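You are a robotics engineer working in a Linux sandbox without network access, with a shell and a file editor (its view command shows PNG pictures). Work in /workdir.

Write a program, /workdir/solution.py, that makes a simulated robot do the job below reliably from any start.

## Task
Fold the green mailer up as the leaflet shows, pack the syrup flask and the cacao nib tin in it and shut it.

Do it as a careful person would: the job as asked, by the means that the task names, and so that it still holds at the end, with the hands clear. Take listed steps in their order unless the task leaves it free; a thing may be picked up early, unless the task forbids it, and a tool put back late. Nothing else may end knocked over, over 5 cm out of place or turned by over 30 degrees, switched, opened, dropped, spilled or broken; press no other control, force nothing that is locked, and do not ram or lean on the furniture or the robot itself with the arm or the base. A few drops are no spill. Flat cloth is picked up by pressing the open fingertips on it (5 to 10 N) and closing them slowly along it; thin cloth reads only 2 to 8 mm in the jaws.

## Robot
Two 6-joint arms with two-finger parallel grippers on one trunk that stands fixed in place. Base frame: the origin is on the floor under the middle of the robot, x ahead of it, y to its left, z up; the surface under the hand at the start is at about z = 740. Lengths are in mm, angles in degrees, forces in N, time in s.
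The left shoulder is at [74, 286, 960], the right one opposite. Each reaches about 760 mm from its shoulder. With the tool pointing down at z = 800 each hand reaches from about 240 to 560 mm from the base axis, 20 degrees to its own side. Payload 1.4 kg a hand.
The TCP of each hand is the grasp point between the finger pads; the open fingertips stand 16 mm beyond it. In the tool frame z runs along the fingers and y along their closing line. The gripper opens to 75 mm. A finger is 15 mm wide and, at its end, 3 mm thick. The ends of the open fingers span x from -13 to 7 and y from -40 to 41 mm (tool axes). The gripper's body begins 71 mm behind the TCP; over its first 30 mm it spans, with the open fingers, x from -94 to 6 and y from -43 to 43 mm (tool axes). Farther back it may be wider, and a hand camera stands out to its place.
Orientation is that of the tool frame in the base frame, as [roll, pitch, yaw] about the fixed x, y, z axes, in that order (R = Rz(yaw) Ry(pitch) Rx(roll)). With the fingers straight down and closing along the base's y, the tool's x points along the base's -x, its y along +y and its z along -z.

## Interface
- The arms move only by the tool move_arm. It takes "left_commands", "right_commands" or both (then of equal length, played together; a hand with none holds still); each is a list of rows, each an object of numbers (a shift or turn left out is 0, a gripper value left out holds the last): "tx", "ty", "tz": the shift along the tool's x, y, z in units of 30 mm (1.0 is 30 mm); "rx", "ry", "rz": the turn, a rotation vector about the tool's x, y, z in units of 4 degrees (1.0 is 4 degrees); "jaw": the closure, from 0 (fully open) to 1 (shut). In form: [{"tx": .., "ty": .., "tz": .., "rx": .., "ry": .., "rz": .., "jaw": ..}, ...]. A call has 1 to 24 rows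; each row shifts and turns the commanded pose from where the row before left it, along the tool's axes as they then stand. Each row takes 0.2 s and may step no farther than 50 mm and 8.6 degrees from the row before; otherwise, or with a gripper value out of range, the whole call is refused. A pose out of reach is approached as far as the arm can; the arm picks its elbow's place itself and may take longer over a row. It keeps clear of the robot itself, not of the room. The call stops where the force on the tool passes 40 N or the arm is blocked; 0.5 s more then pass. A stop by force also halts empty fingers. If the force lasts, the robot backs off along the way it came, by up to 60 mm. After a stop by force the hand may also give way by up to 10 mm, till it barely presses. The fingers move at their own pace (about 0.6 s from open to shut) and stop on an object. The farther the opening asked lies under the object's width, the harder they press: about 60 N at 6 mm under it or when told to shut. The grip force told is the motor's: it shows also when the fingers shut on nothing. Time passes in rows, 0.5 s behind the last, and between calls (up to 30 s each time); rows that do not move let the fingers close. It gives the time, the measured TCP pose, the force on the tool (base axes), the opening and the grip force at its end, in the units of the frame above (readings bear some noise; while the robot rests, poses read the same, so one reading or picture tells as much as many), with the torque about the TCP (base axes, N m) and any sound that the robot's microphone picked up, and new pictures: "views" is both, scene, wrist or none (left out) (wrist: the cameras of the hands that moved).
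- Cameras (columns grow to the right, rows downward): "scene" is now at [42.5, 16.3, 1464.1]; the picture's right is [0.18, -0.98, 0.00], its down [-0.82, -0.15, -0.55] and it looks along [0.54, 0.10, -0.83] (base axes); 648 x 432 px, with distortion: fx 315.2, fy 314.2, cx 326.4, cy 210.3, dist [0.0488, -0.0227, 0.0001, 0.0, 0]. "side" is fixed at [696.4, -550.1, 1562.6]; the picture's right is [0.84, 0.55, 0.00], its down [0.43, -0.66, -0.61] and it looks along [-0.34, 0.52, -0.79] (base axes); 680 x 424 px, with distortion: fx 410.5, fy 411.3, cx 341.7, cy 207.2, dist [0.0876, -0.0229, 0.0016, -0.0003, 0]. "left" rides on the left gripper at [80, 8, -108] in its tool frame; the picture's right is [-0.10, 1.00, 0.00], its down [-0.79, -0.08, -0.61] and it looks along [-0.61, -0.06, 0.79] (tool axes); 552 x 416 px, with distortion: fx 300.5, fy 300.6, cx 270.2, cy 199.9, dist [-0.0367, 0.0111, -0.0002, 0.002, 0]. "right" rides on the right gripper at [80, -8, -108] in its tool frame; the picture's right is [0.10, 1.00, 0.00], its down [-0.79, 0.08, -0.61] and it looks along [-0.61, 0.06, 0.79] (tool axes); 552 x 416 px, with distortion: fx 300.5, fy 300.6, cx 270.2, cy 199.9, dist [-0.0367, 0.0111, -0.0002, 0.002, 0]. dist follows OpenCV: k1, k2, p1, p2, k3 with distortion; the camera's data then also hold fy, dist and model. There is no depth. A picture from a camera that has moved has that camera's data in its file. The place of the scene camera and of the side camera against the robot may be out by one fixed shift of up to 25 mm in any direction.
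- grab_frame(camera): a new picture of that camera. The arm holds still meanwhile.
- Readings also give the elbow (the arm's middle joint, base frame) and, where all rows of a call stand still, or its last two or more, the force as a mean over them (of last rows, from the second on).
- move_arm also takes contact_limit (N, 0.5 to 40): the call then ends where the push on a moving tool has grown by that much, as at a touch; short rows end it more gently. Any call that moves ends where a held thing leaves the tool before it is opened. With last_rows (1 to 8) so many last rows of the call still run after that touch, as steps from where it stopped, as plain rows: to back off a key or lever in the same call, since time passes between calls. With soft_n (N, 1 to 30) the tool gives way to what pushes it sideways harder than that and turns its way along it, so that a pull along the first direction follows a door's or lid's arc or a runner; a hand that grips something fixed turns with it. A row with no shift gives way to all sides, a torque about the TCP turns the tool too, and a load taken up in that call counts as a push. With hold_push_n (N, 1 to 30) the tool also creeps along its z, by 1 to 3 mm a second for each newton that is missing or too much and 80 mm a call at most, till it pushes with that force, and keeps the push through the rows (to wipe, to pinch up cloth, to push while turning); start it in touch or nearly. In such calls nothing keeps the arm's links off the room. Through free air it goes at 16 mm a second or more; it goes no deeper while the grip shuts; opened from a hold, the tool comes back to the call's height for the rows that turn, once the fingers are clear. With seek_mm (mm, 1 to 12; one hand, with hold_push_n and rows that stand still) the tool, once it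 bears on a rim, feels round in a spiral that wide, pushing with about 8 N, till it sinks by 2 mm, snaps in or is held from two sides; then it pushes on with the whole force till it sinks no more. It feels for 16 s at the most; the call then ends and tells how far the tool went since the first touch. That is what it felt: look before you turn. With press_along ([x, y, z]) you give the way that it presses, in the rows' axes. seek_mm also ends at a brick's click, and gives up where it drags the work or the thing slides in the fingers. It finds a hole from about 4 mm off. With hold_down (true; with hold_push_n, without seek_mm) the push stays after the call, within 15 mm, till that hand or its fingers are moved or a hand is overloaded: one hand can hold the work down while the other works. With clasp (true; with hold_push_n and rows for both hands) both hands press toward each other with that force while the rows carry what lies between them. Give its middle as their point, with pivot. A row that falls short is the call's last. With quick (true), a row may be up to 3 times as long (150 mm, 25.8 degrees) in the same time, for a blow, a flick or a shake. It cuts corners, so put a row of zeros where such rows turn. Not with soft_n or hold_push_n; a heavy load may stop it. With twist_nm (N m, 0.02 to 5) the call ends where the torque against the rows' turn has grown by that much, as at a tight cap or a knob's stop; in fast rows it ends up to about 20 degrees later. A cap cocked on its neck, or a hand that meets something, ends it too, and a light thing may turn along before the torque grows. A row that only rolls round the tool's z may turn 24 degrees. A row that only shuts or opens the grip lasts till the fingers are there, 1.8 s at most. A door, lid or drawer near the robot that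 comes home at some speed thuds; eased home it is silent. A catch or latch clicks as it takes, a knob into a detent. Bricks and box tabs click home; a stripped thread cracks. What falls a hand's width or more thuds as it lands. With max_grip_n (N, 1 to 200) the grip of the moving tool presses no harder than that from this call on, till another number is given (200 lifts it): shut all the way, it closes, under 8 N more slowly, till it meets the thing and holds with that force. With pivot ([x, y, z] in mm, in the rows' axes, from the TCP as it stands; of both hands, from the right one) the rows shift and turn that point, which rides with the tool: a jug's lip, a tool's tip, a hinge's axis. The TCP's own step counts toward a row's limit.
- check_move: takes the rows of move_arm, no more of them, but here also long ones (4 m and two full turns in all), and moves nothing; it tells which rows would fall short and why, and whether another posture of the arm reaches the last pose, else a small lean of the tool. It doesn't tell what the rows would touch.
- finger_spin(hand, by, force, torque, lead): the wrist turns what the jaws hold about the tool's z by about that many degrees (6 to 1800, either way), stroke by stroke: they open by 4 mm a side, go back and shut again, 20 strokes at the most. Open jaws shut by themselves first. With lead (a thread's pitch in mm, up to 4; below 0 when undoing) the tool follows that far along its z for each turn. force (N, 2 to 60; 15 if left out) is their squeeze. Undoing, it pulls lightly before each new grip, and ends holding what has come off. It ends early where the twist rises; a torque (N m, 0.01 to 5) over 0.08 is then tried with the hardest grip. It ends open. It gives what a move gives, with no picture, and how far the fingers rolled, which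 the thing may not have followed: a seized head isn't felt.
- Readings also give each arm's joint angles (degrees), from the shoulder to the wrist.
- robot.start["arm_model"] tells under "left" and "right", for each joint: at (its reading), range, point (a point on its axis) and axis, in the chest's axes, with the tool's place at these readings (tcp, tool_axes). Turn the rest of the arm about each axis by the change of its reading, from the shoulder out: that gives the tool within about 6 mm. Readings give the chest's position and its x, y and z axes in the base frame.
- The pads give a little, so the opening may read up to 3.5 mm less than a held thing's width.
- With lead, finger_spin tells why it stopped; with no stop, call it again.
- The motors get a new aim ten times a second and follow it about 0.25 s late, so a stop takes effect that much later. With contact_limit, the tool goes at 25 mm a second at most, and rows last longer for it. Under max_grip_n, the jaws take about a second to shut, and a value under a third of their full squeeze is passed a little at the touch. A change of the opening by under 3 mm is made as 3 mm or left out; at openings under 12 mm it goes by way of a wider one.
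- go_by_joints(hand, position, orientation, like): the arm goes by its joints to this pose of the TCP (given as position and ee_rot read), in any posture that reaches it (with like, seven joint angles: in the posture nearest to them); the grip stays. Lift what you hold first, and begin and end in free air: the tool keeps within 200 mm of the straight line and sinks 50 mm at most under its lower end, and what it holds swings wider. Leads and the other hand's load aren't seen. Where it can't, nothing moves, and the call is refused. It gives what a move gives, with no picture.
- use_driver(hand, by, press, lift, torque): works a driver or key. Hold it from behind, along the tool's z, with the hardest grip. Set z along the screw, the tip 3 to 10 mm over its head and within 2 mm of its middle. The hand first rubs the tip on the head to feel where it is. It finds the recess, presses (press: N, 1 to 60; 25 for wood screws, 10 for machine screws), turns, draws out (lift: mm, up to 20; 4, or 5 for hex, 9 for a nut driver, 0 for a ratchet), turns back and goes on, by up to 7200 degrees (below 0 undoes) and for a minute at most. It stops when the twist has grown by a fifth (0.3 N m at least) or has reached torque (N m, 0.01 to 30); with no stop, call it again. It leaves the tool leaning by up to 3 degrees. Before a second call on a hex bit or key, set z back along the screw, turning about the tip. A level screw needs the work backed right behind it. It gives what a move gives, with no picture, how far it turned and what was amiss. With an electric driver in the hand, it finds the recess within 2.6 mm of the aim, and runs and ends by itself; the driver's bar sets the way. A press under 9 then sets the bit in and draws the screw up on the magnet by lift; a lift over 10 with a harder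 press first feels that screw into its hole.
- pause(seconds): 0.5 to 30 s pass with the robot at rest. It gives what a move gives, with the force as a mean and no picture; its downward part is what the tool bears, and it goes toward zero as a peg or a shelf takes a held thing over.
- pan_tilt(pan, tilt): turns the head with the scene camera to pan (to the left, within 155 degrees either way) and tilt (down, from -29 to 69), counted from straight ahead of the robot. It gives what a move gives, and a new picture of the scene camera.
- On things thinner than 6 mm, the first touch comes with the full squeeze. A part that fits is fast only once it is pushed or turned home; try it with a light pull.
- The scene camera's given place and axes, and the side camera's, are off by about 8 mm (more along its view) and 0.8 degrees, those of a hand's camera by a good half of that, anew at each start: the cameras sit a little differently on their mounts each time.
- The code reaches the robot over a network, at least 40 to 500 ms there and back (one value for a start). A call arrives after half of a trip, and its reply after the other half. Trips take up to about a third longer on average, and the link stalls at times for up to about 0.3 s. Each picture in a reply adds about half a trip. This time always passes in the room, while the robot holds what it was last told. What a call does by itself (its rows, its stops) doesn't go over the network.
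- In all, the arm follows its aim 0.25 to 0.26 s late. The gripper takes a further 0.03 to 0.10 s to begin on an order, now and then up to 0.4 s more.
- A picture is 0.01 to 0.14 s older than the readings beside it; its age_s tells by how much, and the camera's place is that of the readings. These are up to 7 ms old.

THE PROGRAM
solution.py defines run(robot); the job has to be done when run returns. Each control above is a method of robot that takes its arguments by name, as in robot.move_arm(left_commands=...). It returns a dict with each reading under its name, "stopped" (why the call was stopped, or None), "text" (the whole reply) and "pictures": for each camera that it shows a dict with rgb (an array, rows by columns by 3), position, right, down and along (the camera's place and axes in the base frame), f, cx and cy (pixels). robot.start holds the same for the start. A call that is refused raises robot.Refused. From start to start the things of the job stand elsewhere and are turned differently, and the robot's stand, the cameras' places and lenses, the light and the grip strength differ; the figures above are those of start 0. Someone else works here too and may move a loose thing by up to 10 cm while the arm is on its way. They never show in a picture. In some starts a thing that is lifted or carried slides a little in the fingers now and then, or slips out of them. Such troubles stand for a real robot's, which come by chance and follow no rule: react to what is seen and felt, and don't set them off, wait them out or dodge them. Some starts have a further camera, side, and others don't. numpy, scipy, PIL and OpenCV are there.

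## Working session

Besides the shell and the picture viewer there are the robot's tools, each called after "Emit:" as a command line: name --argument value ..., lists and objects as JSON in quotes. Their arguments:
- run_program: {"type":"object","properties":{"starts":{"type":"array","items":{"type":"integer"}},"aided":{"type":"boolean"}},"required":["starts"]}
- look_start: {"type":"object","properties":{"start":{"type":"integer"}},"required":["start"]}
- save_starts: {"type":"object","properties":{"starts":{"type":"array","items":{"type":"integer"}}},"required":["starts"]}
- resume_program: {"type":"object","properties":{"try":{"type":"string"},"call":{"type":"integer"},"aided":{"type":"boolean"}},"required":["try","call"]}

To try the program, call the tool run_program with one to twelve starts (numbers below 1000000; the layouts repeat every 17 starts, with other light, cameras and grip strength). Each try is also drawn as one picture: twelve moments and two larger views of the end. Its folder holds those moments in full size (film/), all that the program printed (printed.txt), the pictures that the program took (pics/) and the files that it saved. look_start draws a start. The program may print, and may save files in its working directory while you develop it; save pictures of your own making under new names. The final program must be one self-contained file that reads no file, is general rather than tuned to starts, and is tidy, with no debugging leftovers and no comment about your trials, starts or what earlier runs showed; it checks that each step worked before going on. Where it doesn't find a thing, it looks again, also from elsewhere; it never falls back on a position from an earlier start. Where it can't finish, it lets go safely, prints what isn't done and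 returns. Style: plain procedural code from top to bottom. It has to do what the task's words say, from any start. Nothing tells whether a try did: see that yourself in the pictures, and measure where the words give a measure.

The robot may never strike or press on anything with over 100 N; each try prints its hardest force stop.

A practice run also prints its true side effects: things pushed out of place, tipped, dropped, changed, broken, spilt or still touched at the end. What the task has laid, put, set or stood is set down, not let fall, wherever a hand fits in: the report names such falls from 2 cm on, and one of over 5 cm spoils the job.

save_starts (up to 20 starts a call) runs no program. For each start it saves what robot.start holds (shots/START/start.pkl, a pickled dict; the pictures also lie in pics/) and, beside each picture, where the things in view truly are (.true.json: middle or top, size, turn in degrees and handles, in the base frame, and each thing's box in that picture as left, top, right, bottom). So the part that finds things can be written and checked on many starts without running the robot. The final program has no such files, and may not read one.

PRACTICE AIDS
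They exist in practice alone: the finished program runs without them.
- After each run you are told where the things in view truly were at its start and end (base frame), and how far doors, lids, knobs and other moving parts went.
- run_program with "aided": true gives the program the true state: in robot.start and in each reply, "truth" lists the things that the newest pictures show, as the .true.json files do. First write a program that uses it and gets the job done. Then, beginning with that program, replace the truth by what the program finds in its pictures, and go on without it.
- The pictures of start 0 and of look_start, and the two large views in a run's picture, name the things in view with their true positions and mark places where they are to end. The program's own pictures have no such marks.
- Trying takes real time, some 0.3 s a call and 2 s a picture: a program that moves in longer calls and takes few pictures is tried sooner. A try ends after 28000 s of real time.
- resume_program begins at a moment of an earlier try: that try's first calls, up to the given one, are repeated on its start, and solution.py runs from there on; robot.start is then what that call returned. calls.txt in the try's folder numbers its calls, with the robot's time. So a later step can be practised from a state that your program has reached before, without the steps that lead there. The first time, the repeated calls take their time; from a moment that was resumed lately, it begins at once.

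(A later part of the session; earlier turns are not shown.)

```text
truly, parts that move: green mailer right outer wall turns from 90 (shut) to 0 (open) degrees: -0 at the start, -0 to -0 on the way, -0 at the end; green mailer right front ear turns from 90 (shut) to 0 (open) degrees: -0 at the start, -0 to -0 on the way, -0 at the end; green mailer right wall top turns from 90 (shut) to 0 (open) degrees: 0 at the start, 0 to 0 on the way, 0 at the end; green mailer front wall turns from 90 (shut) to 0 (open) degrees: 0 at the start, 0 to 0 on the way, 0 at the end; green mailer right back ear turns from 90 (shut) to 0 (open) degrees: 0 at the start, 0 to 0 on the way, 0 at the end; green mailer right inner wall turns from 90 (shut) to 0 (open) degrees: 0 at the start, 0 to 0 on the way, 0 at the end; green mailer back wall turns from 90 (shut) to 0 (open) degrees: -0 at the start, -0 to -0 on the way, -0 at the end; green mailer left front ear turns from 90 (shut) to 0 (open) degrees: -0 at the start, -0 to -0 on the way, -0 at the end
CRASH

start 3: the program ran to its end; ended at 576 s after 266 calls; force stops 0; side effects: none; picture: runs/046_start3/film.png
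truly, at the start (base frame, mm): green mailer middle [391.0, 127.0, 741.0], turned -64.0 degrees; syrup flask middle [421.0, 501.0, 751.0], turned 136.0 degrees; green mailer inside top [395.0, 129.0, 743.0], turned -64.0 degrees; cacao nib tin middle [582.0, -126.0, 750.0], turned 146.0 degrees; green mailer left inner wall middle [303.0, 310.0, 741.0], turned to 0.0 degrees (shut 90.0, open 0.0); green mailer left wall top middle [319.0, 277.0, 741.0], turned to 0.0 degrees (shut 90.0, open 0.0); green mailer left back ear middle [422.0, 270.0, 741.0], turned to 0.0 degrees (shut 90.0, open 0.0); green mailer left outer wall middle [336.0, 243.0, 741.0], turned to -0.0 degrees (shut 90.0, open 0.0); green mailer left lid wing middle [507.0, 303.0, 741.0], turned to 0.0 degrees (shut 90.0, open 0.0); green mailer left front ear middle [261.0, 192.0, 741.0], turned to -0.0 degrees (shut 90.0, open 0.0); green mailer back wall middle [474.0, 167.0, 741.0], turned to -0.0 degrees (shut 90.0, open 0.0); green mailer lid middle [554.0, 206.0, 741.0], turned to -0.0 degrees (shut 90.0, open 0.0); green mailer front wall middle [310.0, 88.0, 741.0], turned to 0.0 degrees (shut 90.0, open 0.0); green mailer tuck flap middle [631.0, 243.0, 741.0], turned to -0.0 degrees (shut 90.0, open 0.0); green mailer right back ear middle [522.0, 63.0, 741.0], turned to 0.0 degrees (shut 90.0, open 0.0); green mailer right lid wing middle [601.0, 109.0, 741.0], turned to 0.0 degrees (shut 90.0, open 0.0)
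truly, at the end (base frame, mm): green mailer middle [326.0, -40.0, 741.0], turned -83.0 degrees; syrup flask middle [421.0, 501.0, 751.0], turned 136.0 degrees; green mailer inside top [330.0, -39.0, 743.0], turned -83.0 degrees; cacao nib tin middle [446.0, -423.0, 750.0], turned 114.0 degrees; green mailer right inner wall middle [346.0, -206.0, 823.0], turned to -0.9 degrees (shut 90.0, open 0.0); green mailer right wall top middle [343.0, -180.0, 796.0], turned to -1.0 degrees (shut 90.0, open 0.0); green mailer right front ear middle [288.0, -144.0, 782.0], turned to 68.2 degrees (shut 90.0, open 0.0); green mailer right outer wall middle [340.0, -155.0, 767.0], turned to 48.3 degrees (shut 90.0, open 0.0); green mailer left inner wall middle [303.0, 162.0, 742.0], turned to 0.0 degrees (shut 90.0, open 0.0); green mailer right lid wing middle [456.0, -133.0, 849.0], turned to 0.3 degrees (shut 90.0, open 0.0); green mailer right back ear middle [388.0, -126.0, 783.0], turned to 83.5 degrees (shut 90.0, open 0.0); green mailer left wall top middle [307.0, 125.0, 742.0], turned to 0.1 degrees (shut 90.0, open 0.0); green mailer left lid wing middle [432.0, 81.0, 848.0], turned to -0.9 degrees (shut 90.0, open 0.0); green mailer left outer wall middle [312.0, 87.0, 742.0], turned to 0.3 degrees (shut 90.0, open 0.0); green mailer left back ear middle [368.0, 67.0, 781.0], turned to 63.5 degrees (shut 90.0, open 0.0); green mailer left front ear middle [266.0, 52.0, 782.0], turned to 70.8 degrees (shut 90.0, open 0.0)
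truly, parts that move: green mailer left inner wall turns from 90 (shut) to 0 (open) degrees: 0 at the start, 0 to 1.3 on the way, 0 at the end; green mailer left wall top turns from 90 (shut) to 0 (open) degrees: 0 at the start, -0.3 to 0.7 on the way, 0.1 at the end; green mailer left back ear turns from 90 (shut) to 0 (open) degrees: 0 at the start, -0.6 to 154 on the way, 63.5 at the end; green mailer left outer wall turns from 90 (shut) to 0 (open) degrees: -0 at the start, -1.4 to 1.4 on the way, 0.3 at the end; green mailer left lid wing turns from 90 (shut) to 0 (open) degrees: 0 at the start, -0.9 to 1.2 on the way, -0.9 at the end; green mailer left front ear turns from 90 (shut) to 0 (open) degrees: -0 at the start, -1.4 to 153.5 on the way, 70.8 at the end; green mailer back wall turns from 90 (shut) to 0 (open) degrees: -0 at the start, -0.2 to 136.9 on the way, 60.4 at the end; green mailer lid turns from 90 (shut) to 0 (open) degrees: -0 at the start, -1.9 to 12.7 on the way, -1 at the end
Not done: rolling the right wall over, rolling the left wall over, packing the flask, packing the tin, folding the wings, folding the tuck flap, shutting the lid. a place is out of reach

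start 4: the program ran to its end; ended at 61 s after 24 calls; force stops 0; side effects: none; picture: runs/046_start4/film.png
truly, at the start (base frame, mm): green mailer middle [297.0, 15.0, 741.0], turned -111.0 degrees; syrup flask middle [303.0, 419.0, 751.0], turned -60.0 degrees; green mailer inside top [301.0, 14.0, 743.0], turned -111.0 degrees; cacao nib tin middle [442.0, -244.0, 750.0], turned 65.0 degrees; green mailer right back ear middle [341.0, -124.0, 741.0], turned to 0.0 degrees (shut 90.0, open 0.0); green mailer right outer wall middle [252.0, -105.0, 741.0], turned to -0.0 degrees (shut 90.0, open 0.0); green mailer back wall middle [382.0, -17.0, 741.0], turned to -0.0 degrees (shut 90.0, open 0.0); green mailer right wall top middle [239.0, -140.0, 741.0], turned to 0.0 degrees (shut 90.0, open 0.0); green mailer right lid wing middle [428.0, -149.0, 741.0], turned to 0.0 degrees (shut 90.0, open 0.0); green mailer right inner wall middle [226.0, -175.0, 741.0], turned to 0.0 degrees (shut 90.0, open 0.0); green mailer lid middle [466.0, -48.0, 741.0], turned to -0.0 degrees (shut 90.0, open 0.0); green mailer right front ear middle [173.0, -61.0, 741.0], turned to -0.0 degrees (shut 90.0, open 0.0); green mailer front wall middle [212.0, 47.0, 741.0], turned to 0.0 degrees (shut 90.0, open 0.0); green mailer left outer wall middle [342.0, 135.0, 741.0], turned to -0.0 degrees (shut 90.0, open 0.0); green mailer left back ear middle [421.0, 91.0, 741.0], turned to 0.0 degrees (shut 90.0, open 0.0); green mailer left wall top middle [355.0, 170.0, 741.0], turned to 0.0 degrees (shut 90.0, open 0.0)
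truly, at the end (base frame, mm): green mailer middle [297.0, 15.0, 741.0], turned -111.0 degrees; syrup flask middle [303.0, 419.0, 751.0], turned -60.0 degrees; green mailer inside top [301.0, 14.0, 743.0], turned -111.0 degrees; cacao nib tin middle [442.0, -244.0, 750.0], turned 65.0 degrees; green mailer left inner wall middle [368.0, 205.0, 741.0], turned to 0.0 degrees (shut 90.0, open 0.0); green mailer right inner wall middle [226.0, -175.0, 741.0], turned to 0.0 degrees (shut 90.0, open 0.0); green mailer left front ear middle [254.0, 154.0, 741.0], turned to -0.0 degrees (shut 90.0, open 0.0); green mailer left wall top middle [355.0, 170.0, 741.0], turned to 0.0 degrees (shut 90.0, open 0.0); green mailer right wall top middle [239.0, -140.0, 741.0], turned to 0.0 degrees (shut 90.0, open 0.0); green mailer left outer wall middle [342.0, 135.0, 741.0], turned to -0.0 degrees (shut 90.0, open 0.0)
truly, parts that move: green mailer right back ear turns from 90 (shut) to 0 (open) degrees: 0 at the start, 0 to 0 on the way, 0 at the end; green mailer right outer wall turns from 90 (shut) to 0 (open) degrees: -0 at the start, -0 to -0 on the way, -0 at the end; green mailer back wall turns from 90 (shut) to 0 (open) degrees: -0 at the start, -0 to -0 on the way, -0 at the end; green mailer right wall top turns from 90 (shut) to 0 (open) degrees: 0 at the start, 0 to 0 on the way, 0 at the end; green mailer right lid wing turns from 90 (shut) to 0 (open) degrees: 0 at the start, 0 to 0 on the way, 0 at the end; green mailer right inner wall turns from 90 (shut) to 0 (open) degrees: 0 at the start, 0 to 0 on the way, 0 at the end; green mailer lid turns from 90 (shut) to 0 (open) degrees: -0 at the start, -0 to -0 on the way, -0 at the end; green mailer right front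 ear turns from 90 (shut) to 0 (open) degrees: -0 at the start, -0 to -0 on the way, -0 at the end
CRASH

start 5: the program ran to its end; ended at 732 s after 300 calls; force stops 1, the hardest at 40 N; side effects: none; picture: runs/046_start5/film.png
truly, at the start (base frame, mm): green mailer middle [353.0, 101.0, 741.0], turned -117.0 degrees; syrup flask middle [548.0, 334.0, 751.0], turned 128.0 degrees; green mailer inside top [356.0, 99.0, 743.0], turned -117.0 degrees; cacao nib tin middle [501.0, -212.0, 750.0], turned -6.0 degrees; green mailer left front ear middle [325.0, 244.0, 741.0], turned to -0.0 degrees (shut 90.0, open 0.0); green mailer right inner wall middle [260.0, -80.0, 741.0], turned to 0.0 degrees (shut 90.0, open 0.0); green mailer left inner wall middle [445.0, 282.0, 741.0], turned to 0.0 degrees (shut 90.0, open 0.0); green mailer left wall top middle [428.0, 249.0, 741.0], turned to 0.0 degrees (shut 90.0, open 0.0); green mailer left outer wall middle [411.0, 215.0, 741.0], turned to -0.0 degrees (shut 90.0, open 0.0); green mailer right wall top middle [277.0, -47.0, 741.0], turned to 0.0 degrees (shut 90.0, open 0.0); green mailer right lid wing middle [464.0, -77.0, 741.0], turned to 0.0 degrees (shut 90.0, open 0.0); green mailer right back ear middle [380.0, -42.0, 741.0], turned to 0.0 degrees (shut 90.0, open 0.0); green mailer front wall middle [272.0, 142.0, 741.0], turned to 0.0 degrees (shut 90.0, open 0.0)
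truly, at the end (base frame, mm): green mailer middle [419.0, -2.0, 741.0], turned -106.0 degrees; syrup flask middle [433.0, 427.0, 751.0], turned 141.0 degrees; green mailer inside top [422.0, -3.0, 743.0], turned -106.0 degrees; cacao nib tin middle [451.0, -414.0, 750.0], turned -33.0 degrees; green mailer right lid wing middle [459.0, -126.0, 864.0], turned to 0.2 degrees (shut 90.0, open 0.0); green mailer right wall top middle [394.0, -89.0, 811.0], turned to 76.0 degrees (shut 90.0, open 0.0); green mailer left front ear middle [404.0, 116.0, 776.0], turned to 35.9 degrees (shut 90.0, open 0.0); green mailer right outer wall middle [393.0, -92.0, 776.0], turned to 89.7 degrees (shut 90.0, open 0.0); green mailer left inner wall middle [474.0, 193.0, 742.0], turned to 0.0 degrees (shut 90.0, open 0.0); green mailer right front ear middle [360.0, -79.0, 778.0], turned to 89.5 degrees (shut 90.0, open 0.0); green mailer right inner wall middle [395.0, -85.0, 778.0], turned to 103.2 degrees (shut 90.0, open 0.0); green mailer right back ear middle [428.0, -99.0, 778.0], turned to 89.5 degrees (shut 90.0, open 0.0); green mailer left wall top middle [464.0, 157.0, 742.0], turned to -0.0 degrees (shut 90.0, open 0.0); green mailer left outer wall middle [453.0, 121.0, 742.0], turned to 0.0 degrees (shut 90.0, open 0.0); green mailer left lid wing middle [518.0, 81.0, 864.0], turned to -0.2 degrees (shut 90.0, open 0.0); green mailer left back ear middle [483.0, 85.0, 777.0], turned to 62.3 degrees (shut 90.0, open 0.0)
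truly, parts that move: green mailer left front ear turns from 90 (shut) to 0 (open) degrees: -0 at the start, -1.3 to 164.6 on the way, 35.9 at the end; green mailer right inner wall turns from 90 (shut) to 0 (open) degrees: 0 at the start, -1.7 to 111.3 on the way, 103.2 at the end; green mailer left inner wall turns from 90 (shut) to 0 (open) degrees: 0 at the start, 0 to 0 on the way, 0 at the end; green mailer left wall top turns from 90 (shut) to 0 (open) degrees: 0 at the start, 0 to 0.2 on the way, -0 at the end; green mailer left outer wall turns from 90 (shut) to 0 (open) degrees: -0 at the start, -1.8 to 0.6 on the way, 0 at the end; green mailer right wall top turns from 90 (shut) to 0 (open) degrees: 0 at the start, -1.6 to 84.1 on the way, 76 at the end; green mailer right lid wing turns from 90 (shut) to 0 (open) degrees: 0 at the start, 0 to 0.2 on the way, 0.2 at the end; green mailer right back ear turns from 90 (shut) to 0 (open) degrees: 0 at the start, 0 to 161.5 on the way, 89.5 at the end
Not done: rolling the right wall over, rolling the left wall over, packing the flask, packing the tin, folding the wings, folding the tuck flap, shutting the lid. a place is out of reach

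start 6: the program ran to its end; ended at 141 s after 86 calls; force stops 0; side effects: none; picture: runs/046_start6/film.png
truly, at the start (base frame, mm): green mailer middle [321.0, -153.0, 741.0], turned -79.0 degrees; syrup flask middle [413.0, 235.0, 751.0], turned -71.0 degrees; green mailer inside top [325.0, -152.0, 743.0], turned -79.0 degrees; cacao nib tin middle [292.0, -533.0, 750.0], turned -60.0 degrees; green mailer right inner wall middle [360.0, -352.0, 741.0], turned to 0.0 degrees (shut 90.0, open 0.0); green mailer right wall top middle [352.0, -316.0, 741.0], turned to 0.0 degrees (shut 90.0, open 0.0); green mailer right front ear middle [255.0, -283.0, 741.0], turned to -0.0 degrees (shut 90.0, open 0.0); green mailer right outer wall middle [345.0, -279.0, 741.0], turned to -0.0 degrees (shut 90.0, open 0.0); green mailer right back ear middle [431.0, -249.0, 741.0], turned to 0.0 degrees (shut 90.0, open 0.0); green mailer front wall middle [232.0, -170.0, 741.0], turned to 0.0 degrees (shut 90.0, open 0.0); green mailer back wall middle [410.0, -136.0, 741.0], turned to -0.0 degrees (shut 90.0, open 0.0); green mailer right lid wing middle [518.0, -224.0, 741.0], turned to 0.0 degrees (shut 90.0, open 0.0); green mailer left inner wall middle [282.0, 47.0, 741.0], turned to 0.0 degrees (shut 90.0, open 0.0); green mailer left wall top middle [290.0, 10.0, 741.0], turned to 0.0 degrees (shut 90.0, open 0.0); green mailer lid middle [498.0, -119.0, 741.0], turned to -0.0 degrees (shut 90.0, open 0.0); green mailer left front ear middle [211.0, -57.0, 741.0], turned to -0.0 degrees (shut 90.0, open 0.0)
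truly, at the end (base frame, mm): green mailer middle [321.0, -153.0, 741.0], turned -79.0 degrees; syrup flask middle [421.0, 411.0, 751.0], turned -43.0 degrees; green mailer inside top [325.0, -152.0, 743.0], turned -79.0 degrees; cacao nib tin middle [292.0, -533.0, 750.0], turned -60.0 degrees; green mailer right wall top middle [352.0, -316.0, 741.0], turned to 0.0 degrees (shut 90.0, open 0.0); green mailer right front ear middle [255.0, -283.0, 741.0], turned to -0.0 degrees (shut 90.0, open 0.0); green mailer right inner wall middle [360.0, -352.0, 741.0], turned to 0.0 degrees (shut 90.0, open 0.0); green mailer right outer wall middle [345.0, -279.0, 741.0], turned to -0.0 degrees (shut 90.0, open 0.0); green mailer right back ear middle [431.0, -249.0, 741.0], turned to 0.0 degrees (shut 90.0, open 0.0); green mailer front wall middle [232.0, -170.0, 741.0], turned to 0.0 degrees (shut 90.0, open 0.0); green mailer back wall middle [410.0, -136.0, 741.0], turned to -0.0 degrees (shut 90.0, open 0.0); green mailer right lid wing middle [518.0, -224.0, 741.0], turned to 0.0 degrees (shut 90.0, open 0.0); green mailer left front ear middle [211.0, -57.0, 741.0], turned to -0.0 degrees (shut 90.0, open 0.0); green mailer left inner wall middle [282.0, 47.0, 741.0], turned to 0.0 degrees (shut 90.0, open 0.0); green mailer lid middle [498.0, -119.0, 741.0], turned to -0.0 degrees (shut 90.0, open 0.0); green mailer left outer wall middle [297.0, -27.0, 741.0], turned to -0.0 degrees (shut 90.0, open 0.0)
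truly, parts that move: green mailer right inner wall turns from 90 (shut) to 0 (open) degrees: 0 at the start, 0 to 0 on the way, 0 at the end; green mailer right wall top turns from 90 (shut) to 0 (open) degrees: 0 at the start, 0 to 0 on the way, 0 at the end; green mailer right front ear turns from 90 (shut) to 0 (open) degrees: -0 at the start, -0 to -0 on the way, -0 at the end; green mailer right outer wall turns from 90 (shut) to 0 (open) degrees: -0 at the start, -0 to -0 on the way, -0 at the end; green mailer right back ear turns from 90 (shut) to 0 (open) degrees: 0 at the start, 0 to 0 on the way, 0 at the end; green mailer front wall turns from 90 (shut) to 0 (open) degrees: 0 at the start, 0 to 0 on the way, 0 at the end; green mailer back wall turns from 90 (shut) to 0 (open) degrees: -0 at the start, -0 to -0 on the way, -0 at the end; green mailer right lid wing turns from 90 (shut) to 0 (open) degrees: 0 at the start, 0 to 0 on the way, 0 at the end
Not done: making room round the tin, raising the front and back wall, setting the mailer straight, folding the left ears in, folding the right ears in, creasing the right wall, rolling the right wall over, rolling the left wall over, packing the flask, packing the tin, folding the wings, folding the tuck flap, shutting the lid. the cacao nib tin is not found

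start 7: the program ran to its end; ended at 60 s after 23 calls; force stops 0; side effects: none; picture: runs/046_start7/film.png
truly, at the start (base frame, mm): green mailer middle [277.0, -43.0, 741.0], turned -84.0 degrees; syrup flask middle [414.0, 305.0, 751.0], turned 117.0 degrees; green mailer inside top [281.0, -42.0, 743.0], turned -84.0 degrees; cacao nib tin middle [386.0, -382.0, 750.0], turned 68.0 degrees; green mailer left back ear middle [355.0, 81.0, 741.0], turned to 0.0 degrees (shut 90.0, open 0.0); green mailer left wall top middle [260.0, 122.0, 741.0], turned to 0.0 degrees (shut 90.0, open 0.0); green mailer left outer wall middle [264.0, 85.0, 741.0], turned to -0.0 degrees (shut 90.0, open 0.0); green mailer left inner wall middle [257.0, 159.0, 741.0], turned to 0.0 degrees (shut 90.0, open 0.0); green mailer left lid wing middle [446.0, 83.0, 741.0], turned to 0.0 degrees (shut 90.0, open 0.0); green mailer left front ear middle [176.0, 63.0, 741.0], turned to -0.0 degrees (shut 90.0, open 0.0); green mailer right outer wall middle [290.0, -170.0, 741.0], turned to -0.0 degrees (shut 90.0, open 0.0); green mailer back wall middle [368.0, -33.0, 741.0], turned to -0.0 degrees (shut 90.0, open 0.0); green mailer right wall top middle [294.0, -208.0, 741.0], turned to 0.0 degrees (shut 90.0, open 0.0); green mailer right back ear middle [378.0, -148.0, 741.0], turned to 0.0 degrees (shut 90.0, open 0.0); green mailer right inner wall middle [298.0, -245.0, 741.0], turned to 0.0 degrees (shut 90.0, open 0.0); green mailer right front ear middle [200.0, -166.0, 741.0], turned to -0.0 degrees (shut 90.0, open 0.0)
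truly, at the end (base frame, mm): green mailer middle [277.0, -43.0, 741.0], turned -84.0 degrees; syrup flask middle [414.0, 305.0, 751.0], turned 117.0 degrees; green mailer inside top [281.0, -42.0, 743.0], turned -84.0 degrees; cacao nib tin middle [386.0, -382.0, 750.0], turned 68.0 degrees; green mailer right inner wall middle [298.0, -245.0, 741.0], turned to 0.0 degrees (shut 90.0, open 0.0); green mailer right wall top middle [294.0, -208.0, 741.0], turned to 0.0 degrees (shut 90.0, open 0.0); green mailer right outer wall middle [290.0, -170.0, 741.0], turned to -0.0 degrees (shut 90.0, open 0.0); green mailer right front ear middle [200.0, -166.0, 741.0], turned to -0.0 degrees (shut 90.0, open 0.0); green mailer left inner wall middle [257.0, 159.0, 741.0], turned to 0.0 degrees (shut 90.0, open 0.0); cacao capsule middle [327.0, 855.0, 751.0], turned -90.0 degrees; green mailer left wall top middle [260.0, 122.0, 741.0], turned to 0.0 degrees (shut 90.0, open 0.0); green mailer right back ear middle [378.0, -148.0, 741.0], turned to 0.0 degrees (shut 90.0, open 0.0)
truly, parts that move: green mailer left back ear turns from 90 (shut) to 0 (open) degrees: 0 at the start, 0 to 0 on the way, 0 at the end; green mailer left wall top turns from 90 (shut) to 0 (open) degrees: 0 at the start, 0 to 0 on the way, 0 at the end; green mailer left outer wall turns from 90 (shut) to 0 (open) degrees: -0 at the start, -0 to -0 on the way, -0 at the end; green mailer left inner wall turns from 90 (shut) to 0 (open) degrees: 0 at the start, 0 to 0 on the way, 0 at the end; green mailer left lid wing turns from 90 (shut) to 0 (open) degrees: 0 at the start, 0 to 0 on the way, 0 at the end; green mailer left front ear turns from 90 (shut) to 0 (open) degrees: -0 at the start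, -0 to -0 on the way, -0 at the end; green mailer right outer wall turns from 90 (shut) to 0 (open) degrees: -0 at the start, -0 to -0 on the way, -0 at the end; green mailer back wall turns from 90 (shut) to 0 (open) degrees: -0 at the start, -0 to -0 on the way, -0 at the end
CRASH

start 8: the program ran to its end; ended at 56 s after 23 calls; force stops 0; side effects: none; picture: runs/046_start8/film.png
truly, at the start (base frame, mm): green mailer middle [375.0, 32.0, 741.0], turned -60.0 degrees; syrup flask middle [312.0, 325.0, 751.0], turned 49.0 degrees; green mailer inside top [378.0, 34.0, 743.0], turned -60.0 degrees; cacao nib tin middle [437.0, -292.0, 750.0], turned -7.0 degrees; green mailer left back ear middle [394.0, 176.0, 741.0], turned to 0.0 degrees (shut 90.0, open 0.0); green mailer left wall top middle [291.0, 175.0, 741.0], turned to 0.0 degrees (shut 90.0, open 0.0); green mailer left outer wall middle [310.0, 142.0, 741.0], turned to -0.0 degrees (shut 90.0, open 0.0); green mailer left inner wall middle [272.0, 207.0, 741.0], turned to 0.0 degrees (shut 90.0, open 0.0); green mailer left lid wing middle [476.0, 216.0, 741.0], turned to 0.0 degrees (shut 90.0, open 0.0); green mailer left front ear middle [239.0, 86.0, 741.0], turned to -0.0 degrees (shut 90.0, open 0.0); green mailer back wall middle [453.0, 78.0, 741.0], turned to -0.0 degrees (shut 90.0, open 0.0); green mailer lid middle [530.0, 123.0, 741.0], turned to -0.0 degrees (shut 90.0, open 0.0); green mailer front wall middle [296.0, -14.0, 741.0], turned to 0.0 degrees (shut 90.0, open 0.0); green mailer tuck flap middle [604.0, 167.0, 741.0], turned to -0.0 degrees (shut 90.0, open 0.0); green mailer right back ear middle [510.0, -22.0, 741.0], turned to 0.0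 degrees (shut 90.0, open 0.0); green mailer right outer wall middle [440.0, -79.0, 741.0], turned to -0.0 degrees (shut 90.0, open 0.0)
truly, at the end (base frame, mm): green mailer middle [375.0, 32.0, 741.0], turned -60.0 degrees; syrup flask middle [312.0, 325.0, 751.0], turned 49.0 degrees; green mailer inside top [378.0, 34.0, 743.0], turned -60.0 degrees; cacao nib tin middle [437.0, -292.0, 750.0], turned -7.0 degrees; green mailer left inner wall middle [272.0, 207.0, 741.0], turned to 0.0 degrees (shut 90.0, open 0.0); green mailer left wall top middle [291.0, 175.0, 741.0], turned to 0.0 degrees (shut 90.0, open 0.0); green mailer left back ear middle [394.0, 176.0, 741.0], turned to 0.0 degrees (shut 90.0, open 0.0); green mailer left outer wall middle [310.0, 142.0, 741.0], turned to -0.0 degrees (shut 90.0, open 0.0); green mailer left lid wing middle [476.0, 216.0, 741.0], turned to 0.0 degrees (shut 90.0, open 0.0)
truly, parts that move: green mailer left back ear turns from 90 (shut) to 0 (open) degrees: 0 at the start, 0 to 0 on the way, 0 at the end; green mailer left wall top turns from 90 (shut) to 0 (open) degrees: 0 at the start, 0 to 0 on the way, 0 at the end; green mailer left outer wall turns from 90 (shut) to 0 (open) degrees: -0 at the start, -0 to -0 on the way, -0 at the end; green mailer left inner wall turns from 90 (shut) to 0 (open) degrees: 0 at the start, 0 to 0 on the way, 0 at the end; green mailer left lid wing turns from 90 (shut) to 0 (open) degrees: 0 at the start, 0 to 0 on the way, 0 at the end; green mailer left front ear turns from 90 (shut) to 0 (open) degrees: -0 at the start, -0 to -0 on the way, -0 at the end; green mailer back wall turns from 90 (shut) to 0 (open) degrees: -0 at the start, -0 to -0 on the way, -0 at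 the end; green mailer lid turns from 90 (shut) to 0 (open) degrees: -0 at the start, -0 to -0 on the way, -0 at the end
CRASH

start 10: the program ran to its end; ended at 294 s after 129 calls; force stops 0; side effects: none; picture: runs/046_start10/film.png
truly, at the start (base frame, mm): green mailer middle [376.0, -27.0, 741.0], turned -122.0 degrees; syrup flask middle [402.0, 324.0, 751.0], turned -4.0 degrees; green mailer inside top [379.0, -30.0, 743.0], turned -122.0 degrees; cacao nib tin middle [541.0, -316.0, 750.0], turned -157.0 degrees; green mailer left front ear middle [360.0, 118.0, 741.0], turned to -0.0 degrees (shut 90.0, open 0.0); green mailer front wall middle [299.0, 20.0, 741.0], turned to 0.0 degrees (shut 90.0, open 0.0); green mailer left outer wall middle [443.0, 81.0, 741.0], turned to -0.0 degrees (shut 90.0, open 0.0); green mailer left wall top middle [463.0, 113.0, 741.0], turned to 0.0 degrees (shut 90.0, open 0.0); green mailer left inner wall middle [483.0, 145.0, 741.0], turned to 0.0 degrees (shut 90.0, open 0.0); green mailer right front ear middle [239.0, -78.0, 741.0], turned to -0.0 degrees (shut 90.0, open 0.0); green mailer left back ear middle [513.0, 23.0, 741.0], turned to 0.0 degrees (shut 90.0, open 0.0); green mailer back wall middle [453.0, -76.0, 741.0], turned to -0.0 degrees (shut 90.0, open 0.0); green mailer right outer wall middle [308.0, -136.0, 741.0], turned to -0.0 degrees (shut 90.0, open 0.0); green mailer right wall top middle [288.0, -168.0, 741.0], turned to 0.0 degrees (shut 90.0, open 0.0); green mailer right back ear middle [391.0, -173.0, 741.0], turned to 0.0 degrees (shut 90.0, open 0.0); green mailer left lid wing middle [586.0, -31.0, 741.0], turned to 0.0 degrees (shut 90.0, open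 0.0)
truly, at the end (base frame, mm): green mailer middle [340.0, -10.0, 742.0], turned -92.0 degrees; syrup flask middle [408.0, 414.0, 751.0], turned 10.0 degrees; green mailer inside top [344.0, -10.0, 743.0], turned -92.0 degrees; cacao nib tin middle [424.0, -440.0, 750.0], turned -173.0 degrees; green mailer right inner wall middle [333.0, -213.0, 742.0], turned to -0.0 degrees (shut 90.0, open 0.0); green mailer left inner wall middle [347.0, 193.0, 742.0], turned to -0.0 degrees (shut 90.0, open 0.0); green mailer right wall top middle [334.0, -176.0, 742.0], turned to 0.2 degrees (shut 90.0, open 0.0); green mailer left wall top middle [345.0, 156.0, 742.0], turned to 0.2 degrees (shut 90.0, open 0.0); green mailer right outer wall middle [335.0, -138.0, 742.0], turned to -0.0 degrees (shut 90.0, open 0.0); green mailer right front ear middle [246.0, -122.0, 742.0], turned to 0.0 degrees (shut 90.0, open 0.0); green mailer left outer wall middle [344.0, 118.0, 742.0], turned to 0.0 degrees (shut 90.0, open 0.0); green mailer left front ear middle [254.0, 108.0, 742.0], turned to 0.0 degrees (shut 90.0, open 0.0); green mailer right back ear middle [425.0, -128.0, 742.0], turned to 0.0 degrees (shut 90.0, open 0.0); green mailer left back ear middle [433.0, 102.0, 742.0], turned to 0.0 degrees (shut 90.0, open 0.0); green mailer right lid wing middle [516.0, -124.0, 742.0], turned to 0.0 degrees (shut 90.0, open 0.0); green mailer front wall middle [249.0, -7.0, 742.0], turned to 0.0 degrees (shut 90.0, open 0.0)
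truly, parts that move: green mailer left front ear turns from 90 (shut) to 0 (open) degrees: -0 at the start, -0 to -0 on the way, 0 at the end; green mailer front wall turns from 90 (shut) to 0 (open) degrees: 0 at the start, 0 to 0 on the way, 0 at the end; green mailer left outer wall turns from 90 (shut) to 0 (open) degrees: -0 at the start, -0 to -0 on the way, 0 at the end; green mailer left wall top turns from 90 (shut) to 0 (open) degrees: 0 at the start, 0 to 0.2 on the way, 0.2 at the end; green mailer left inner wall turns from 90 (shut) to 0 (open) degrees: 0 at the start, 0 to 0 on the way, -0 at the end; green mailer right front ear turns from 90 (shut) to 0 (open) degrees: -0 at the start, -0 to -0 on the way, 0 at the end; green mailer left back ear turns from 90 (shut) to 0 (open) degrees: 0 at the start, 0 to 0 on the way, 0 at the end; green mailer back wall turns from 90 (shut) to 0 (open) degrees: -0 at the start, -0 to -0 on the way, -0 at the end
Not done: raising the front and back wall, setting the mailer straight, folding the left ears in, folding the right ears in, creasing the right wall, rolling the right wall over, rolling the left wall over, packing the flask, packing the tin, folding the wings, folding the tuck flap, shutting the lid.

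start 11: the program ran to its end; ended at 56 s after 23 calls; force stops 0; side effects: none; picture: runs/046_start11/film.png
truly, at the start (base frame, mm): green mailer middle [455.0, -57.0, 741.0], turned -110.0 degrees; syrup flask middle [457.0, 288.0, 751.0], turned 9.0 degrees; green mailer inside top [458.0, -59.0, 743.0], turned -110.0 degrees; cacao nib tin middle [624.0, -358.0, 750.0], turned -148.0 degrees; green mailer right front ear middle [331.0, -136.0, 741.0], turned to -0.0 degrees (shut 90.0, open 0.0); green mailer right outer wall middle [412.0, -178.0, 741.0], turned to -0.0 degrees (shut 90.0, open 0.0); green mailer right wall top middle [399.0, -214.0, 741.0], turned to 0.0 degrees (shut 90.0, open 0.0); green mailer right inner wall middle [386.0, -249.0, 741.0], turned to 0.0 degrees (shut 90.0, open 0.0); green mailer left front ear middle [409.0, 81.0, 741.0], turned to -0.0 degrees (shut 90.0, open 0.0); green mailer front wall middle [369.0, -27.0, 741.0], turned to 0.0 degrees (shut 90.0, open 0.0); green mailer right back ear middle [500.0, -196.0, 741.0], turned to 0.0 degrees (shut 90.0, open 0.0); green mailer left outer wall middle [497.0, 63.0, 741.0], turned to -0.0 degrees (shut 90.0, open 0.0); green mailer back wall middle [540.0, -88.0, 741.0], turned to -0.0 degrees (shut 90.0, open 0.0); green mailer left wall top middle [510.0, 99.0, 741.0], turned to 0.0 degrees (shut 90.0, open 0.0); green mailer left inner wall middle [523.0, 134.0, 741.0], turned to 0.0 degrees (shut 90.0, open 0.0); green mailer right lid wing middle [588.0, -219.0, 741.0], turned to 0.0 degrees (shut 90.0, open 0.0)
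truly, at the end (base frame, mm): green mailer middle [455.0, -57.0, 741.0], turned -110.0 degrees; syrup flask middle [457.0, 288.0, 751.0], turned 9.0 degrees; green mailer inside top [458.0, -59.0, 743.0], turned -110.0 degrees; cacao nib tin middle [624.0, -358.0, 750.0], turned -148.0 degrees; green mailer right inner wall middle [386.0, -249.0, 741.0], turned to 0.0 degrees (shut 90.0, open 0.0); green mailer right wall top middle [399.0, -214.0, 741.0], turned to 0.0 degrees (shut 90.0, open 0.0); cacao capsule middle [477.0, 805.0, 751.0], turned -90.0 degrees; green mailer right outer wall middle [412.0, -178.0, 741.0], turned to -0.0 degrees (shut 90.0, open 0.0); basil capsule middle [547.0, 745.0, 751.0], turned -90.0 degrees
truly, parts that move: green mailer right front ear turns from 90 (shut) to 0 (open) degrees: -0 at the start, -0 to -0 on the way, -0 at the end; green mailer right outer wall turns from 90 (shut) to 0 (open) degrees: -0 at the start, -0 to -0 on the way, -0 at the end; green mailer right wall top turns from 90 (shut) to 0 (open) degrees: 0 at the start, 0 to 0 on the way, 0 at the end; green mailer right inner wall turns from 90 (shut) to 0 (open) degrees: 0 at the start, 0 to 0 on the way, 0 at the end; green mailer left front ear turns from 90 (shut) to 0 (open) degrees: -0 at the start, -0 to -0 on the way, -0 at the end; green mailer front wall turns from 90 (shut) to 0 (open) degrees: 0 at the start, 0 to 0 on the way, 0 at the end; green mailer right back ear turns from 90 (shut) to 0 (open) degrees: 0 at the start, 0 to 0 on the way, 0 at the end; green mailer left outer wall turns from 90 (shut) to 0 (open) degrees: -0 at the start, -0 to -0 on the way, -0 at the end
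CRASH

start 13: the program ran to its end; ended at 311 s after 132 calls; force stops 0; side effects: none; picture: runs/046_start13/film.png
truly, at the start (base frame, mm): green mailer middle [423.0, 70.0, 741.0], turned -70.0 degrees; syrup flask middle [560.0, 445.0, 751.0], turned 65.0 degrees; green mailer inside top [427.0, 71.0, 743.0], turned -70.0 degrees; cacao nib tin middle [539.0, -237.0, 750.0], turned 50.0 degrees; green mailer right front ear middle [378.0, -69.0, 741.0], turned to -0.0 degrees (shut 90.0, open 0.0); green mailer front wall middle [338.0, 39.0, 741.0], turned to 0.0 degrees (shut 90.0, open 0.0); green mailer right outer wall middle [467.0, -51.0, 741.0], turned to -0.0 degrees (shut 90.0, open 0.0); green mailer left front ear middle [299.0, 147.0, 741.0], turned to -0.0 degrees (shut 90.0, open 0.0); green mailer right wall top middle [480.0, -86.0, 741.0], turned to 0.0 degrees (shut 90.0, open 0.0); green mailer right inner wall middle [492.0, -121.0, 741.0], turned to 0.0 degrees (shut 90.0, open 0.0); green mailer left inner wall middle [353.0, 261.0, 741.0], turned to 0.0 degrees (shut 90.0, open 0.0); green mailer left outer wall middle [379.0, 190.0, 741.0], turned to -0.0 degrees (shut 90.0, open 0.0); green mailer right back ear middle [546.0, -8.0, 741.0], turned to 0.0 degrees (shut 90.0, open 0.0); green mailer back wall middle [508.0, 101.0, 741.0], turned to -0.0 degrees (shut 90.0, open 0.0); green mailer left wall top middle [366.0, 226.0, 741.0], turned to 0.0 degrees (shut 90.0, open 0.0); green mailer left back ear middle [468.0, 209.0, 741.0], turned to 0.0 degrees (shut 90.0, open 0.0)
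truly, at the end (base frame, mm): green mailer middle [312.0, -67.0, 744.0], turned -94.0 degrees; syrup flask middle [451.0, 442.0, 751.0], turned 66.0 degrees; green mailer inside top [316.0, -68.0, 745.0], turned -94.0 degrees; cacao nib tin middle [451.0, -424.0, 750.0], turned 26.0 degrees; green mailer right inner wall middle [298.0, -270.0, 742.0], turned to 0.9 degrees (shut 90.0, open 0.0); green mailer right wall top middle [301.0, -233.0, 742.0], turned to 0.9 degrees (shut 90.0, open 0.0); green mailer right outer wall middle [303.0, -195.0, 744.0], turned to -3.5 degrees (shut 90.0, open 0.0); green mailer right back ear middle [394.0, -188.0, 746.0], turned to -0.1 degrees (shut 90.0, open 0.0); green mailer right front ear middle [215.0, -176.0, 745.0], turned to -0.2 degrees (shut 90.0, open 0.0); green mailer left inner wall middle [326.0, 135.0, 742.0], turned to 0.9 degrees (shut 90.0, open 0.0); green mailer left wall top middle [324.0, 98.0, 742.0], turned to 0.8 degrees (shut 90.0, open 0.0); green mailer right lid wing middle [485.0, -187.0, 745.0], turned to 0.5 degrees (shut 90.0, open 0.0); green mailer left outer wall middle [321.0, 60.0, 742.0], turned to 0.5 degrees (shut 90.0, open 0.0); green mailer back wall middle [403.0, -74.0, 744.0], turned to -1.1 degrees (shut 90.0, open 0.0); green mailer left front ear middle [231.0, 54.0, 741.0], turned to -0.2 degrees (shut 90.0, open 0.0); green mailer front wall middle [222.0, -61.0, 743.0], turned to -0.2 degrees (shut 90.0, open 0.0)
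truly, parts that move: green mailer right front ear turns from 90 (shut) to 0 (open) degrees: -0 at the start, -0.5 to -0 on the way, -0.2 at the end; green mailer front wall turns from 90 (shut) to 0 (open) degrees: 0 at the start, -9.4 to 7.4 on the way, -0.2 at the end; green mailer right outer wall turns from 90 (shut) to 0 (open) degrees: -0 at the start, -32 to 12.2 on the way, -3.5 at the end; green mailer left front ear turns from 90 (shut) to 0 (open) degrees: -0 at the start, -0.2 to -0 on the way, -0.2 at the end; green mailer right wall top turns from 90 (shut) to 0 (open) degrees: 0 at the start, -2.6 to 8.1 on the way, 0.9 at the end; green mailer right inner wall turns from 90 (shut) to 0 (open) degrees: 0 at the start, -2.7 to 8.3 on the way, 0.9 at the end; green mailer left inner wall turns from 90 (shut) to 0 (open) degrees: 0 at the start, 0 to 1.7 on the way, 0.9 at the end; green mailer left outer wall turns from 90 (shut) to 0 (open) degrees: -0 at the start, -1.5 to 1.7 on the way, 0.5 at the end
Not done: raising the front and back wall, setting the mailer straight, folding the left ears in, folding the right ears in, creasing the right wall, rolling the right wall over, rolling the left wall over, packing the flask, packing the tin, folding the wings, folding the tuck flap, shutting the lid. the left hand missed the card
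```

```bash
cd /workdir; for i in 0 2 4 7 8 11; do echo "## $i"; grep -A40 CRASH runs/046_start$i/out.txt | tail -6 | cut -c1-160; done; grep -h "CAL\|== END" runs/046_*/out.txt
```

```text
## 0
           ~~~~~~~~~~~~^^
Refused: row 1 steps farther than a row can; nothing moved

== END t 50.4 real 172
## 2
           ~~~~~~~~~~~~^^
Refused: row 1 steps farther than a row can; nothing moved

== END t 79.1 real 235
## 4
           ~~~~~~~~~~~~^^
Refused: row 1 steps farther than a row can; nothing moved

== END t 55.5 real 188
## 7
           ~~~~~~~~~~~~^^
Refused: row 1 steps farther than a row can; nothing moved

== END t 53.9 real 186
## 8
           ~~~~~~~~~~~~^^
Refused: row 1 steps farther than a row can; nothing moved

== END t 50.7 real 170
## 11
           ~~~~~~~~~~~~^^
Refused: row 1 steps farther than a row can; nothing moved

== END t 51.8 real 170
  CAL [8, 8] [8, 10] rms 1.27 (320 -103 -81) true (317 -108 741 -82 0) cpu 1.2
    o=f(**k); CALLS[0]+=1
== END t 50.4 real 172
  CAL [8, 8] [10, 10] rms 1.23 (371 26 -87) true (377 31 741 -87 0) cpu 1.4
== END t 493.3 real 1874
  CAL [8, 8] [10, 10] rms 0.77 (391 -20 -120) true (376 -27 741 -122 0) cpu 2.6
== END t 294.1 real 880
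  CAL [6, 8] [10, 10] rms 1.13 (469 -65 -110) true (455 -57 741 -110 0) cpu 1.3
    o=f(**k); CALLS[0]+=1
== END t 51.8 real 170
  CAL [8, 8] [10, 10] rms 0.80 (414 71 -70) true (423 70 741 -70 0) cpu 2.0
== END t 310.8 real 1107
  CAL [8, 8] [10, 10] rms 0.75 (290 6 -88) true (287 2 741 -89 0) cpu 2.2
    o=f(**k); CALLS[0]+=1
== END t 79.1 real 235
  CAL [8, 8] [10, 10] rms 0.88 (391 127 -65) true (391 127 741 -64 0) cpu 1.4
== END t 576.0 real 2012
  CAL [8, 8] [10, 10] rms 1.12 (285 20 -110) true (297 15 741 -111 0) cpu 1.0
    o=f(**k); CALLS[0]+=1
== END t 55.5 real 188
  CAL [8, 8] [10, 9] rms 1.58 (350 100 -118) true (353 101 741 -117 0) cpu 1.8
== END t 731.6 real 2851
  CAL [8, 8] [9, 10] rms 1.51 (323 -152 -79) true (321 -153 741 -79 0) cpu 1.7
== END t 141.0 real 398
  CAL [8, 8] [9, 10] rms 0.81 (274 -43 -84) true (277 -43 741 -84 0) cpu 1.8
    o=f(**k); CALLS[0]+=1
== END t 53.9 real 186
  CAL [8, 8] [10, 10] rms 1.23 (374 34 -60) true (375 32 741 -60 0) cpu 1.8
    o=f(**k); CALLS[0]+=1
== END t 50.7 real 170
```

```bash
cd /workdir && grep -h "ITEM" runs/046_*/out.txt | cut -c1-100 | awk 'NR%2' | head -40; grep "SURVEY\|RESULT\|WITHDRAW" runs/046_start10/out.txt | cut -c1-150
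```

```text
22   ITEM syrup flask (319 227 22) true (333 226 751 20 0)
29   ITEM syrup flask (361 422 78) true (364 441 751 81 0)
37   ITEM cacao nib tin (362 -423 72) true (373 -418 750 72 0)
29   ITEM syrup flask (405 421 14) true (408 414 751 10 0)
37   ITEM cacao nib tin (450 -431 9) true (424 -440 750 -173 0)
22   ITEM syrup flask (549 438 64) true (560 445 751 65 0)
30   ITEM cacao nib tin (528 -235 49) true (539 -237 750 50 0)
22   ITEM syrup flask (520 300 65) true (522 306 751 67 0)
30   ITEM cacao nib tin (459 -227 -27) true (456 -232 750 -27 0)
23   ITEM cacao nib tin (579 -129 -33) true (582 -126 750 146 0)
22   ITEM syrup flask (282 429 -60) true (303 419 751 -60 0)
22   ITEM syrup flask (557 326 -53) true (548 334 751 128 0)
30   ITEM cacao nib tin (494 -215 -8) true (501 -212 750 -6 0)
22   ITEM syrup flask (412 245 -68) true (413 235 751 -71 0)
30   ITEM cacao nib tin None true (292 -533 750 -60 0)
35   ITEM cacao nib tin None true (292 -533 750 -60 0)
41   ITEM cacao nib tin None true (292 -533 750 -60 0)
50   ITEM cacao nib tin None true (292 -533 750 -60 0)
56   ITEM cacao nib tin None true (292 -533 750 -60 0)
66   ITEM cacao nib tin None true (292 -533 750 -60 0)
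71   ITEM cacao nib tin None true (292 -533 750 -60 0)
77   ITEM cacao nib tin None true (292 -533 750 -60 0)
22   ITEM syrup flask (303 318 49) true (312 325 751 49 0)
== RESULT 0 measure_arms True | box=(376 -27 741 -122 0) syrup=(402 324 751 -4 0) cacao=(541 -316 750 -157 0)
== RESULT 1 clear_item True | box=(376 -27 741 -122 0) syrup=(408 414 751 10 0) cacao=(541 -316 750 -157 0)
== RESULT 2 clear_item True | box=(376 -27 741 -122 0) syrup=(408 414 751 10 0) cacao=(424 -440 750 -173 0)
39   SURVEY straighten:165 (391 -20 -120) true (376 -27 741 -122 0) amiss 0.00 cpu 0.2 | 
46   SURVEY straighten:165 (371 -4 -101) true (357 -11 742 -103 0) amiss 0.00 cpu 0.4 | 
53   SURVEY straighten:165 (362 -2 -94) true (347 -9 742 -96 0) amiss 0.00 cpu 0.3 | 
60   SURVEY straighten:165 (358 -2 -92) true (344 -9 742 -93 0) amiss 0.00 cpu 0.3 | 
== RESULT 3 raise_end_walls False | box=(343 -9 742 -92 0) syrup=(408 414 751 10 0) cacao=(424 -440 750 -173 0)
67   SURVEY straighten:165 (357 -2 -91) true (343 -9 742 -92 0) amiss 0.00 cpu 0.2 | 
74   SURVEY straighten:165 (357 -2 -91) true (342 -9 742 -92 0) amiss 0.00 cpu 0.2 | 
81   SURVEY straighten:165 (356 -3 -90) true (341 -9 742 -92 0) amiss 0.00 cpu 0.2 | 
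88   SURVEY straighten:165 (356 -3 -90) true (341 -9 742 -92 0) amiss 0.00 cpu 0.3 | 
== RESULT 3 raise_end_walls False | box=(341 -9 742 -92 0) syrup=(408 414 751 10 0) cacao=(424 -440 750 -173 0)
95   SURVEY straighten:165 (356 -3 -90) true (341 -9 742 -92 0) amiss 0.00 cpu 0.2 | 
102   SURVEY straighten:165 (355 -3 -91) true (340 -10 742 -92 0) amiss 0.00 cpu 0.2 | 
109   SURVEY straighten:165 (355 -3 -91) true (340 -10 742 -92 0) amiss 0.00 cpu 0.2 | 
116   SURVEY straighten:165 (355 -3 -90) true (340 -10 742 -92 0) amiss 0.00 cpu 0.2 | 
== RESULT 3 raise_end_walls False | box=(340 -10 742 -92 0) syrup=(408 414 751 10 0) cacao=(424 -440 750 -173 0)
  WITHDRAW 
```

```bash
cd /workdir && sed -n '/STAGE 1/,/^53 /p' runs/046_start10/out.txt | cut -c1-170; ls runs/046_start6/pics | sed -n 20,50p | grep png | tr '\n' ' '
```

```text
== STAGE 1 clear_item syrup flask call 21 t 55.6 real 171
22   ITEM syrup flask (401 334 0) true (402 324 751 -4 0)
23 t65 drag:130 l(-309 -174 121) lag(-2 4 1) F(0 -1 -1) o0 | 
24 t66 drag:131 l(-312 -170 40) lag(1 0 -3) F(0 -1 0) o0 | 
25 t68 drag:132 l(-313 -169 24) lag(2 -1 -2) F(-1 1 8) o0 | 
26 t70 drag:134 l(-392 -213 25) lag(3 -3 -3) F(1 2 8) o0 | syrup=(408 414 751 10 0)
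27 t72 drag:136 l(-389 -212 131) lag(-3 -1 4) F(1 1 -1) o0 | 
28 t74 park:15 l(-368 -399 208) lag(-1 -2 2) F(0 2 1) o0 | 
29   ITEM syrup flask (405 421 14) true (408 414 751 10 0)
== RESULT 1 clear_item True | box=(376 -27 741 -122 0) syrup=(408 414 751 10 0) cacao=(541 -316 750 -157 0)
== STAGE 2 clear_item cacao nib tin call 29 t 74.4 real 221
30   ITEM cacao nib tin (563 -304 25) true (541 -316 750 -157 0)
31 t79 drag:130 r(161 292 120) lag(-2 0 0) F(2 -2 0) o0 | 
32 t80 drag:131 r(161 294 38) lag(-3 -2 -3) F(1 -1 0) o0 | 
33 t82 drag:132 r(160 294 25) lag(-1 -3 -5) F(0 -2 8) o0 | 
34 t86 drag:134 r(332 261 24) lag(1 -9 -4) F(-2 1 6) o0 | cacao=(424 -440 750 -173 0)
35 t88 drag:136 r(332 261 131) lag(1 0 3) F(0 -1 -1) o0 | 
36 t91 park:15 r(495 105 210) lag(1 -2 0) F(0 1 0) o0 | 
37   ITEM cacao nib tin (450 -431 9) true (424 -440 750 -173 0)
== RESULT 2 clear_item True | box=(376 -27 741 -122 0) syrup=(408 414 751 10 0) cacao=(424 -440 750 -173 0)
== STAGE 3 raise_end_walls call 37 t 90.8 real 269
38 t93 park:15 l(-258 -270 195) lag(-2 2 0) F(0 -2 1) o0 r(327 75 195) lag(0 -1 0) F(0 0 0) o0 | 
39   SURVEY straighten:165 (391 -20 -120) true (376 -27 741 -122 0) amiss 0.00 cpu 0.2 | 
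40 t98 drag:130 l(-150 -3 103) lag(0 3 0) F(0 -1 0) o0 r(153 1 102) lag(-3 -1 1) F(2 -1 0) o0 | 
41 t99 drag:131 l(-152 0 20) lag(2 0 -2) F(0 0 1) o0 r(153 0 19) lag(-3 0 -1) F(-1 0 1) o0 | 
42 t101 drag:132 l(-151 3 7) lag(1 -3 -4) F(0 2 7) o0 r(151 1 7) lag(-1 -1 -4) F(1 1 11) o0 | 
43 t105 drag:134 l(-127 -105 6) lag(3 -18 -3) F(-1 4 6) o0 r(137 30 6) lag(-16 20 -3) F(3 -4 10) o0 | box=(357 -11 742 -103 0)
44 t107 drag:136 l(-128 -106 113) lag(1 0 3) F(0 -3 -1) o0 r(136 27 113) lag(1 3 3) F(-1 0 -1) o0 | 
45 t110 park:15 l(-257 -268 193) lag(-2 -1 2) F(2 -1 -2) o0 r(326 73 193) lag(2 1 2) F(-1 0 -1) o0 | 
46   SURVEY straighten:165 (371 -4 -101) true (357 -11 742 -103 0) amiss 0.00 cpu 0.4 | 
47 t116 drag:130 l(-151 -1 102) lag(1 1 0) F(0 -2 0) o0 r(153 -1 103) lag(-3 1 0) F(0 -1 0) o0 | 
48 t117 drag:131 l(-149 2 19) lag(-1 -2 -1) F(0 0 1) o0 r(150 1 18) lag(0 -1 0) F(-1 0 0) o0 | 
49 t119 drag:132 l(-149 3 5) lag(-1 -3 -3) F(0 0 7) o0 r(150 3 7) lag(0 -3 -4) F(0 0 10) o0 | 
50 t121 drag:134 l(-144 -39 6) lag(-2 -15 -3) F(0 3 6) o0 r(150 12 6) lag(-8 18 -3) F(1 -4 9) o0 | box=(348 -9 742 -96 0)
51 t123 drag:136 l(-144 -41 112) lag(0 2 4) F(1 2 -1) o0 r(150 11 113) lag(0 0 3) F(0 1 -1) o0 | box=(347 -9 742 -96 0)
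52 t126 park:15 l(-321 -145 193) lag(-2 -1 2) F(-1 1 -1) o0 r(343 -16 192) lag(2 1 3) F(0 0 0) o0 | 
53   SURVEY straighten:165 (362 -2 -94) true (347 -9 742 -96 0) amiss 0.00 cpu 0.3 | 
009_left.png 010_left.png 012_left.png 013_left.png 016_right.png 017_right.png 019_right.png 020_right.png 021_right.png 023_right.png 024_right.png 025_right.png 028_scene.png 029_scene.png 038_scene.png 039_scene.png 
```

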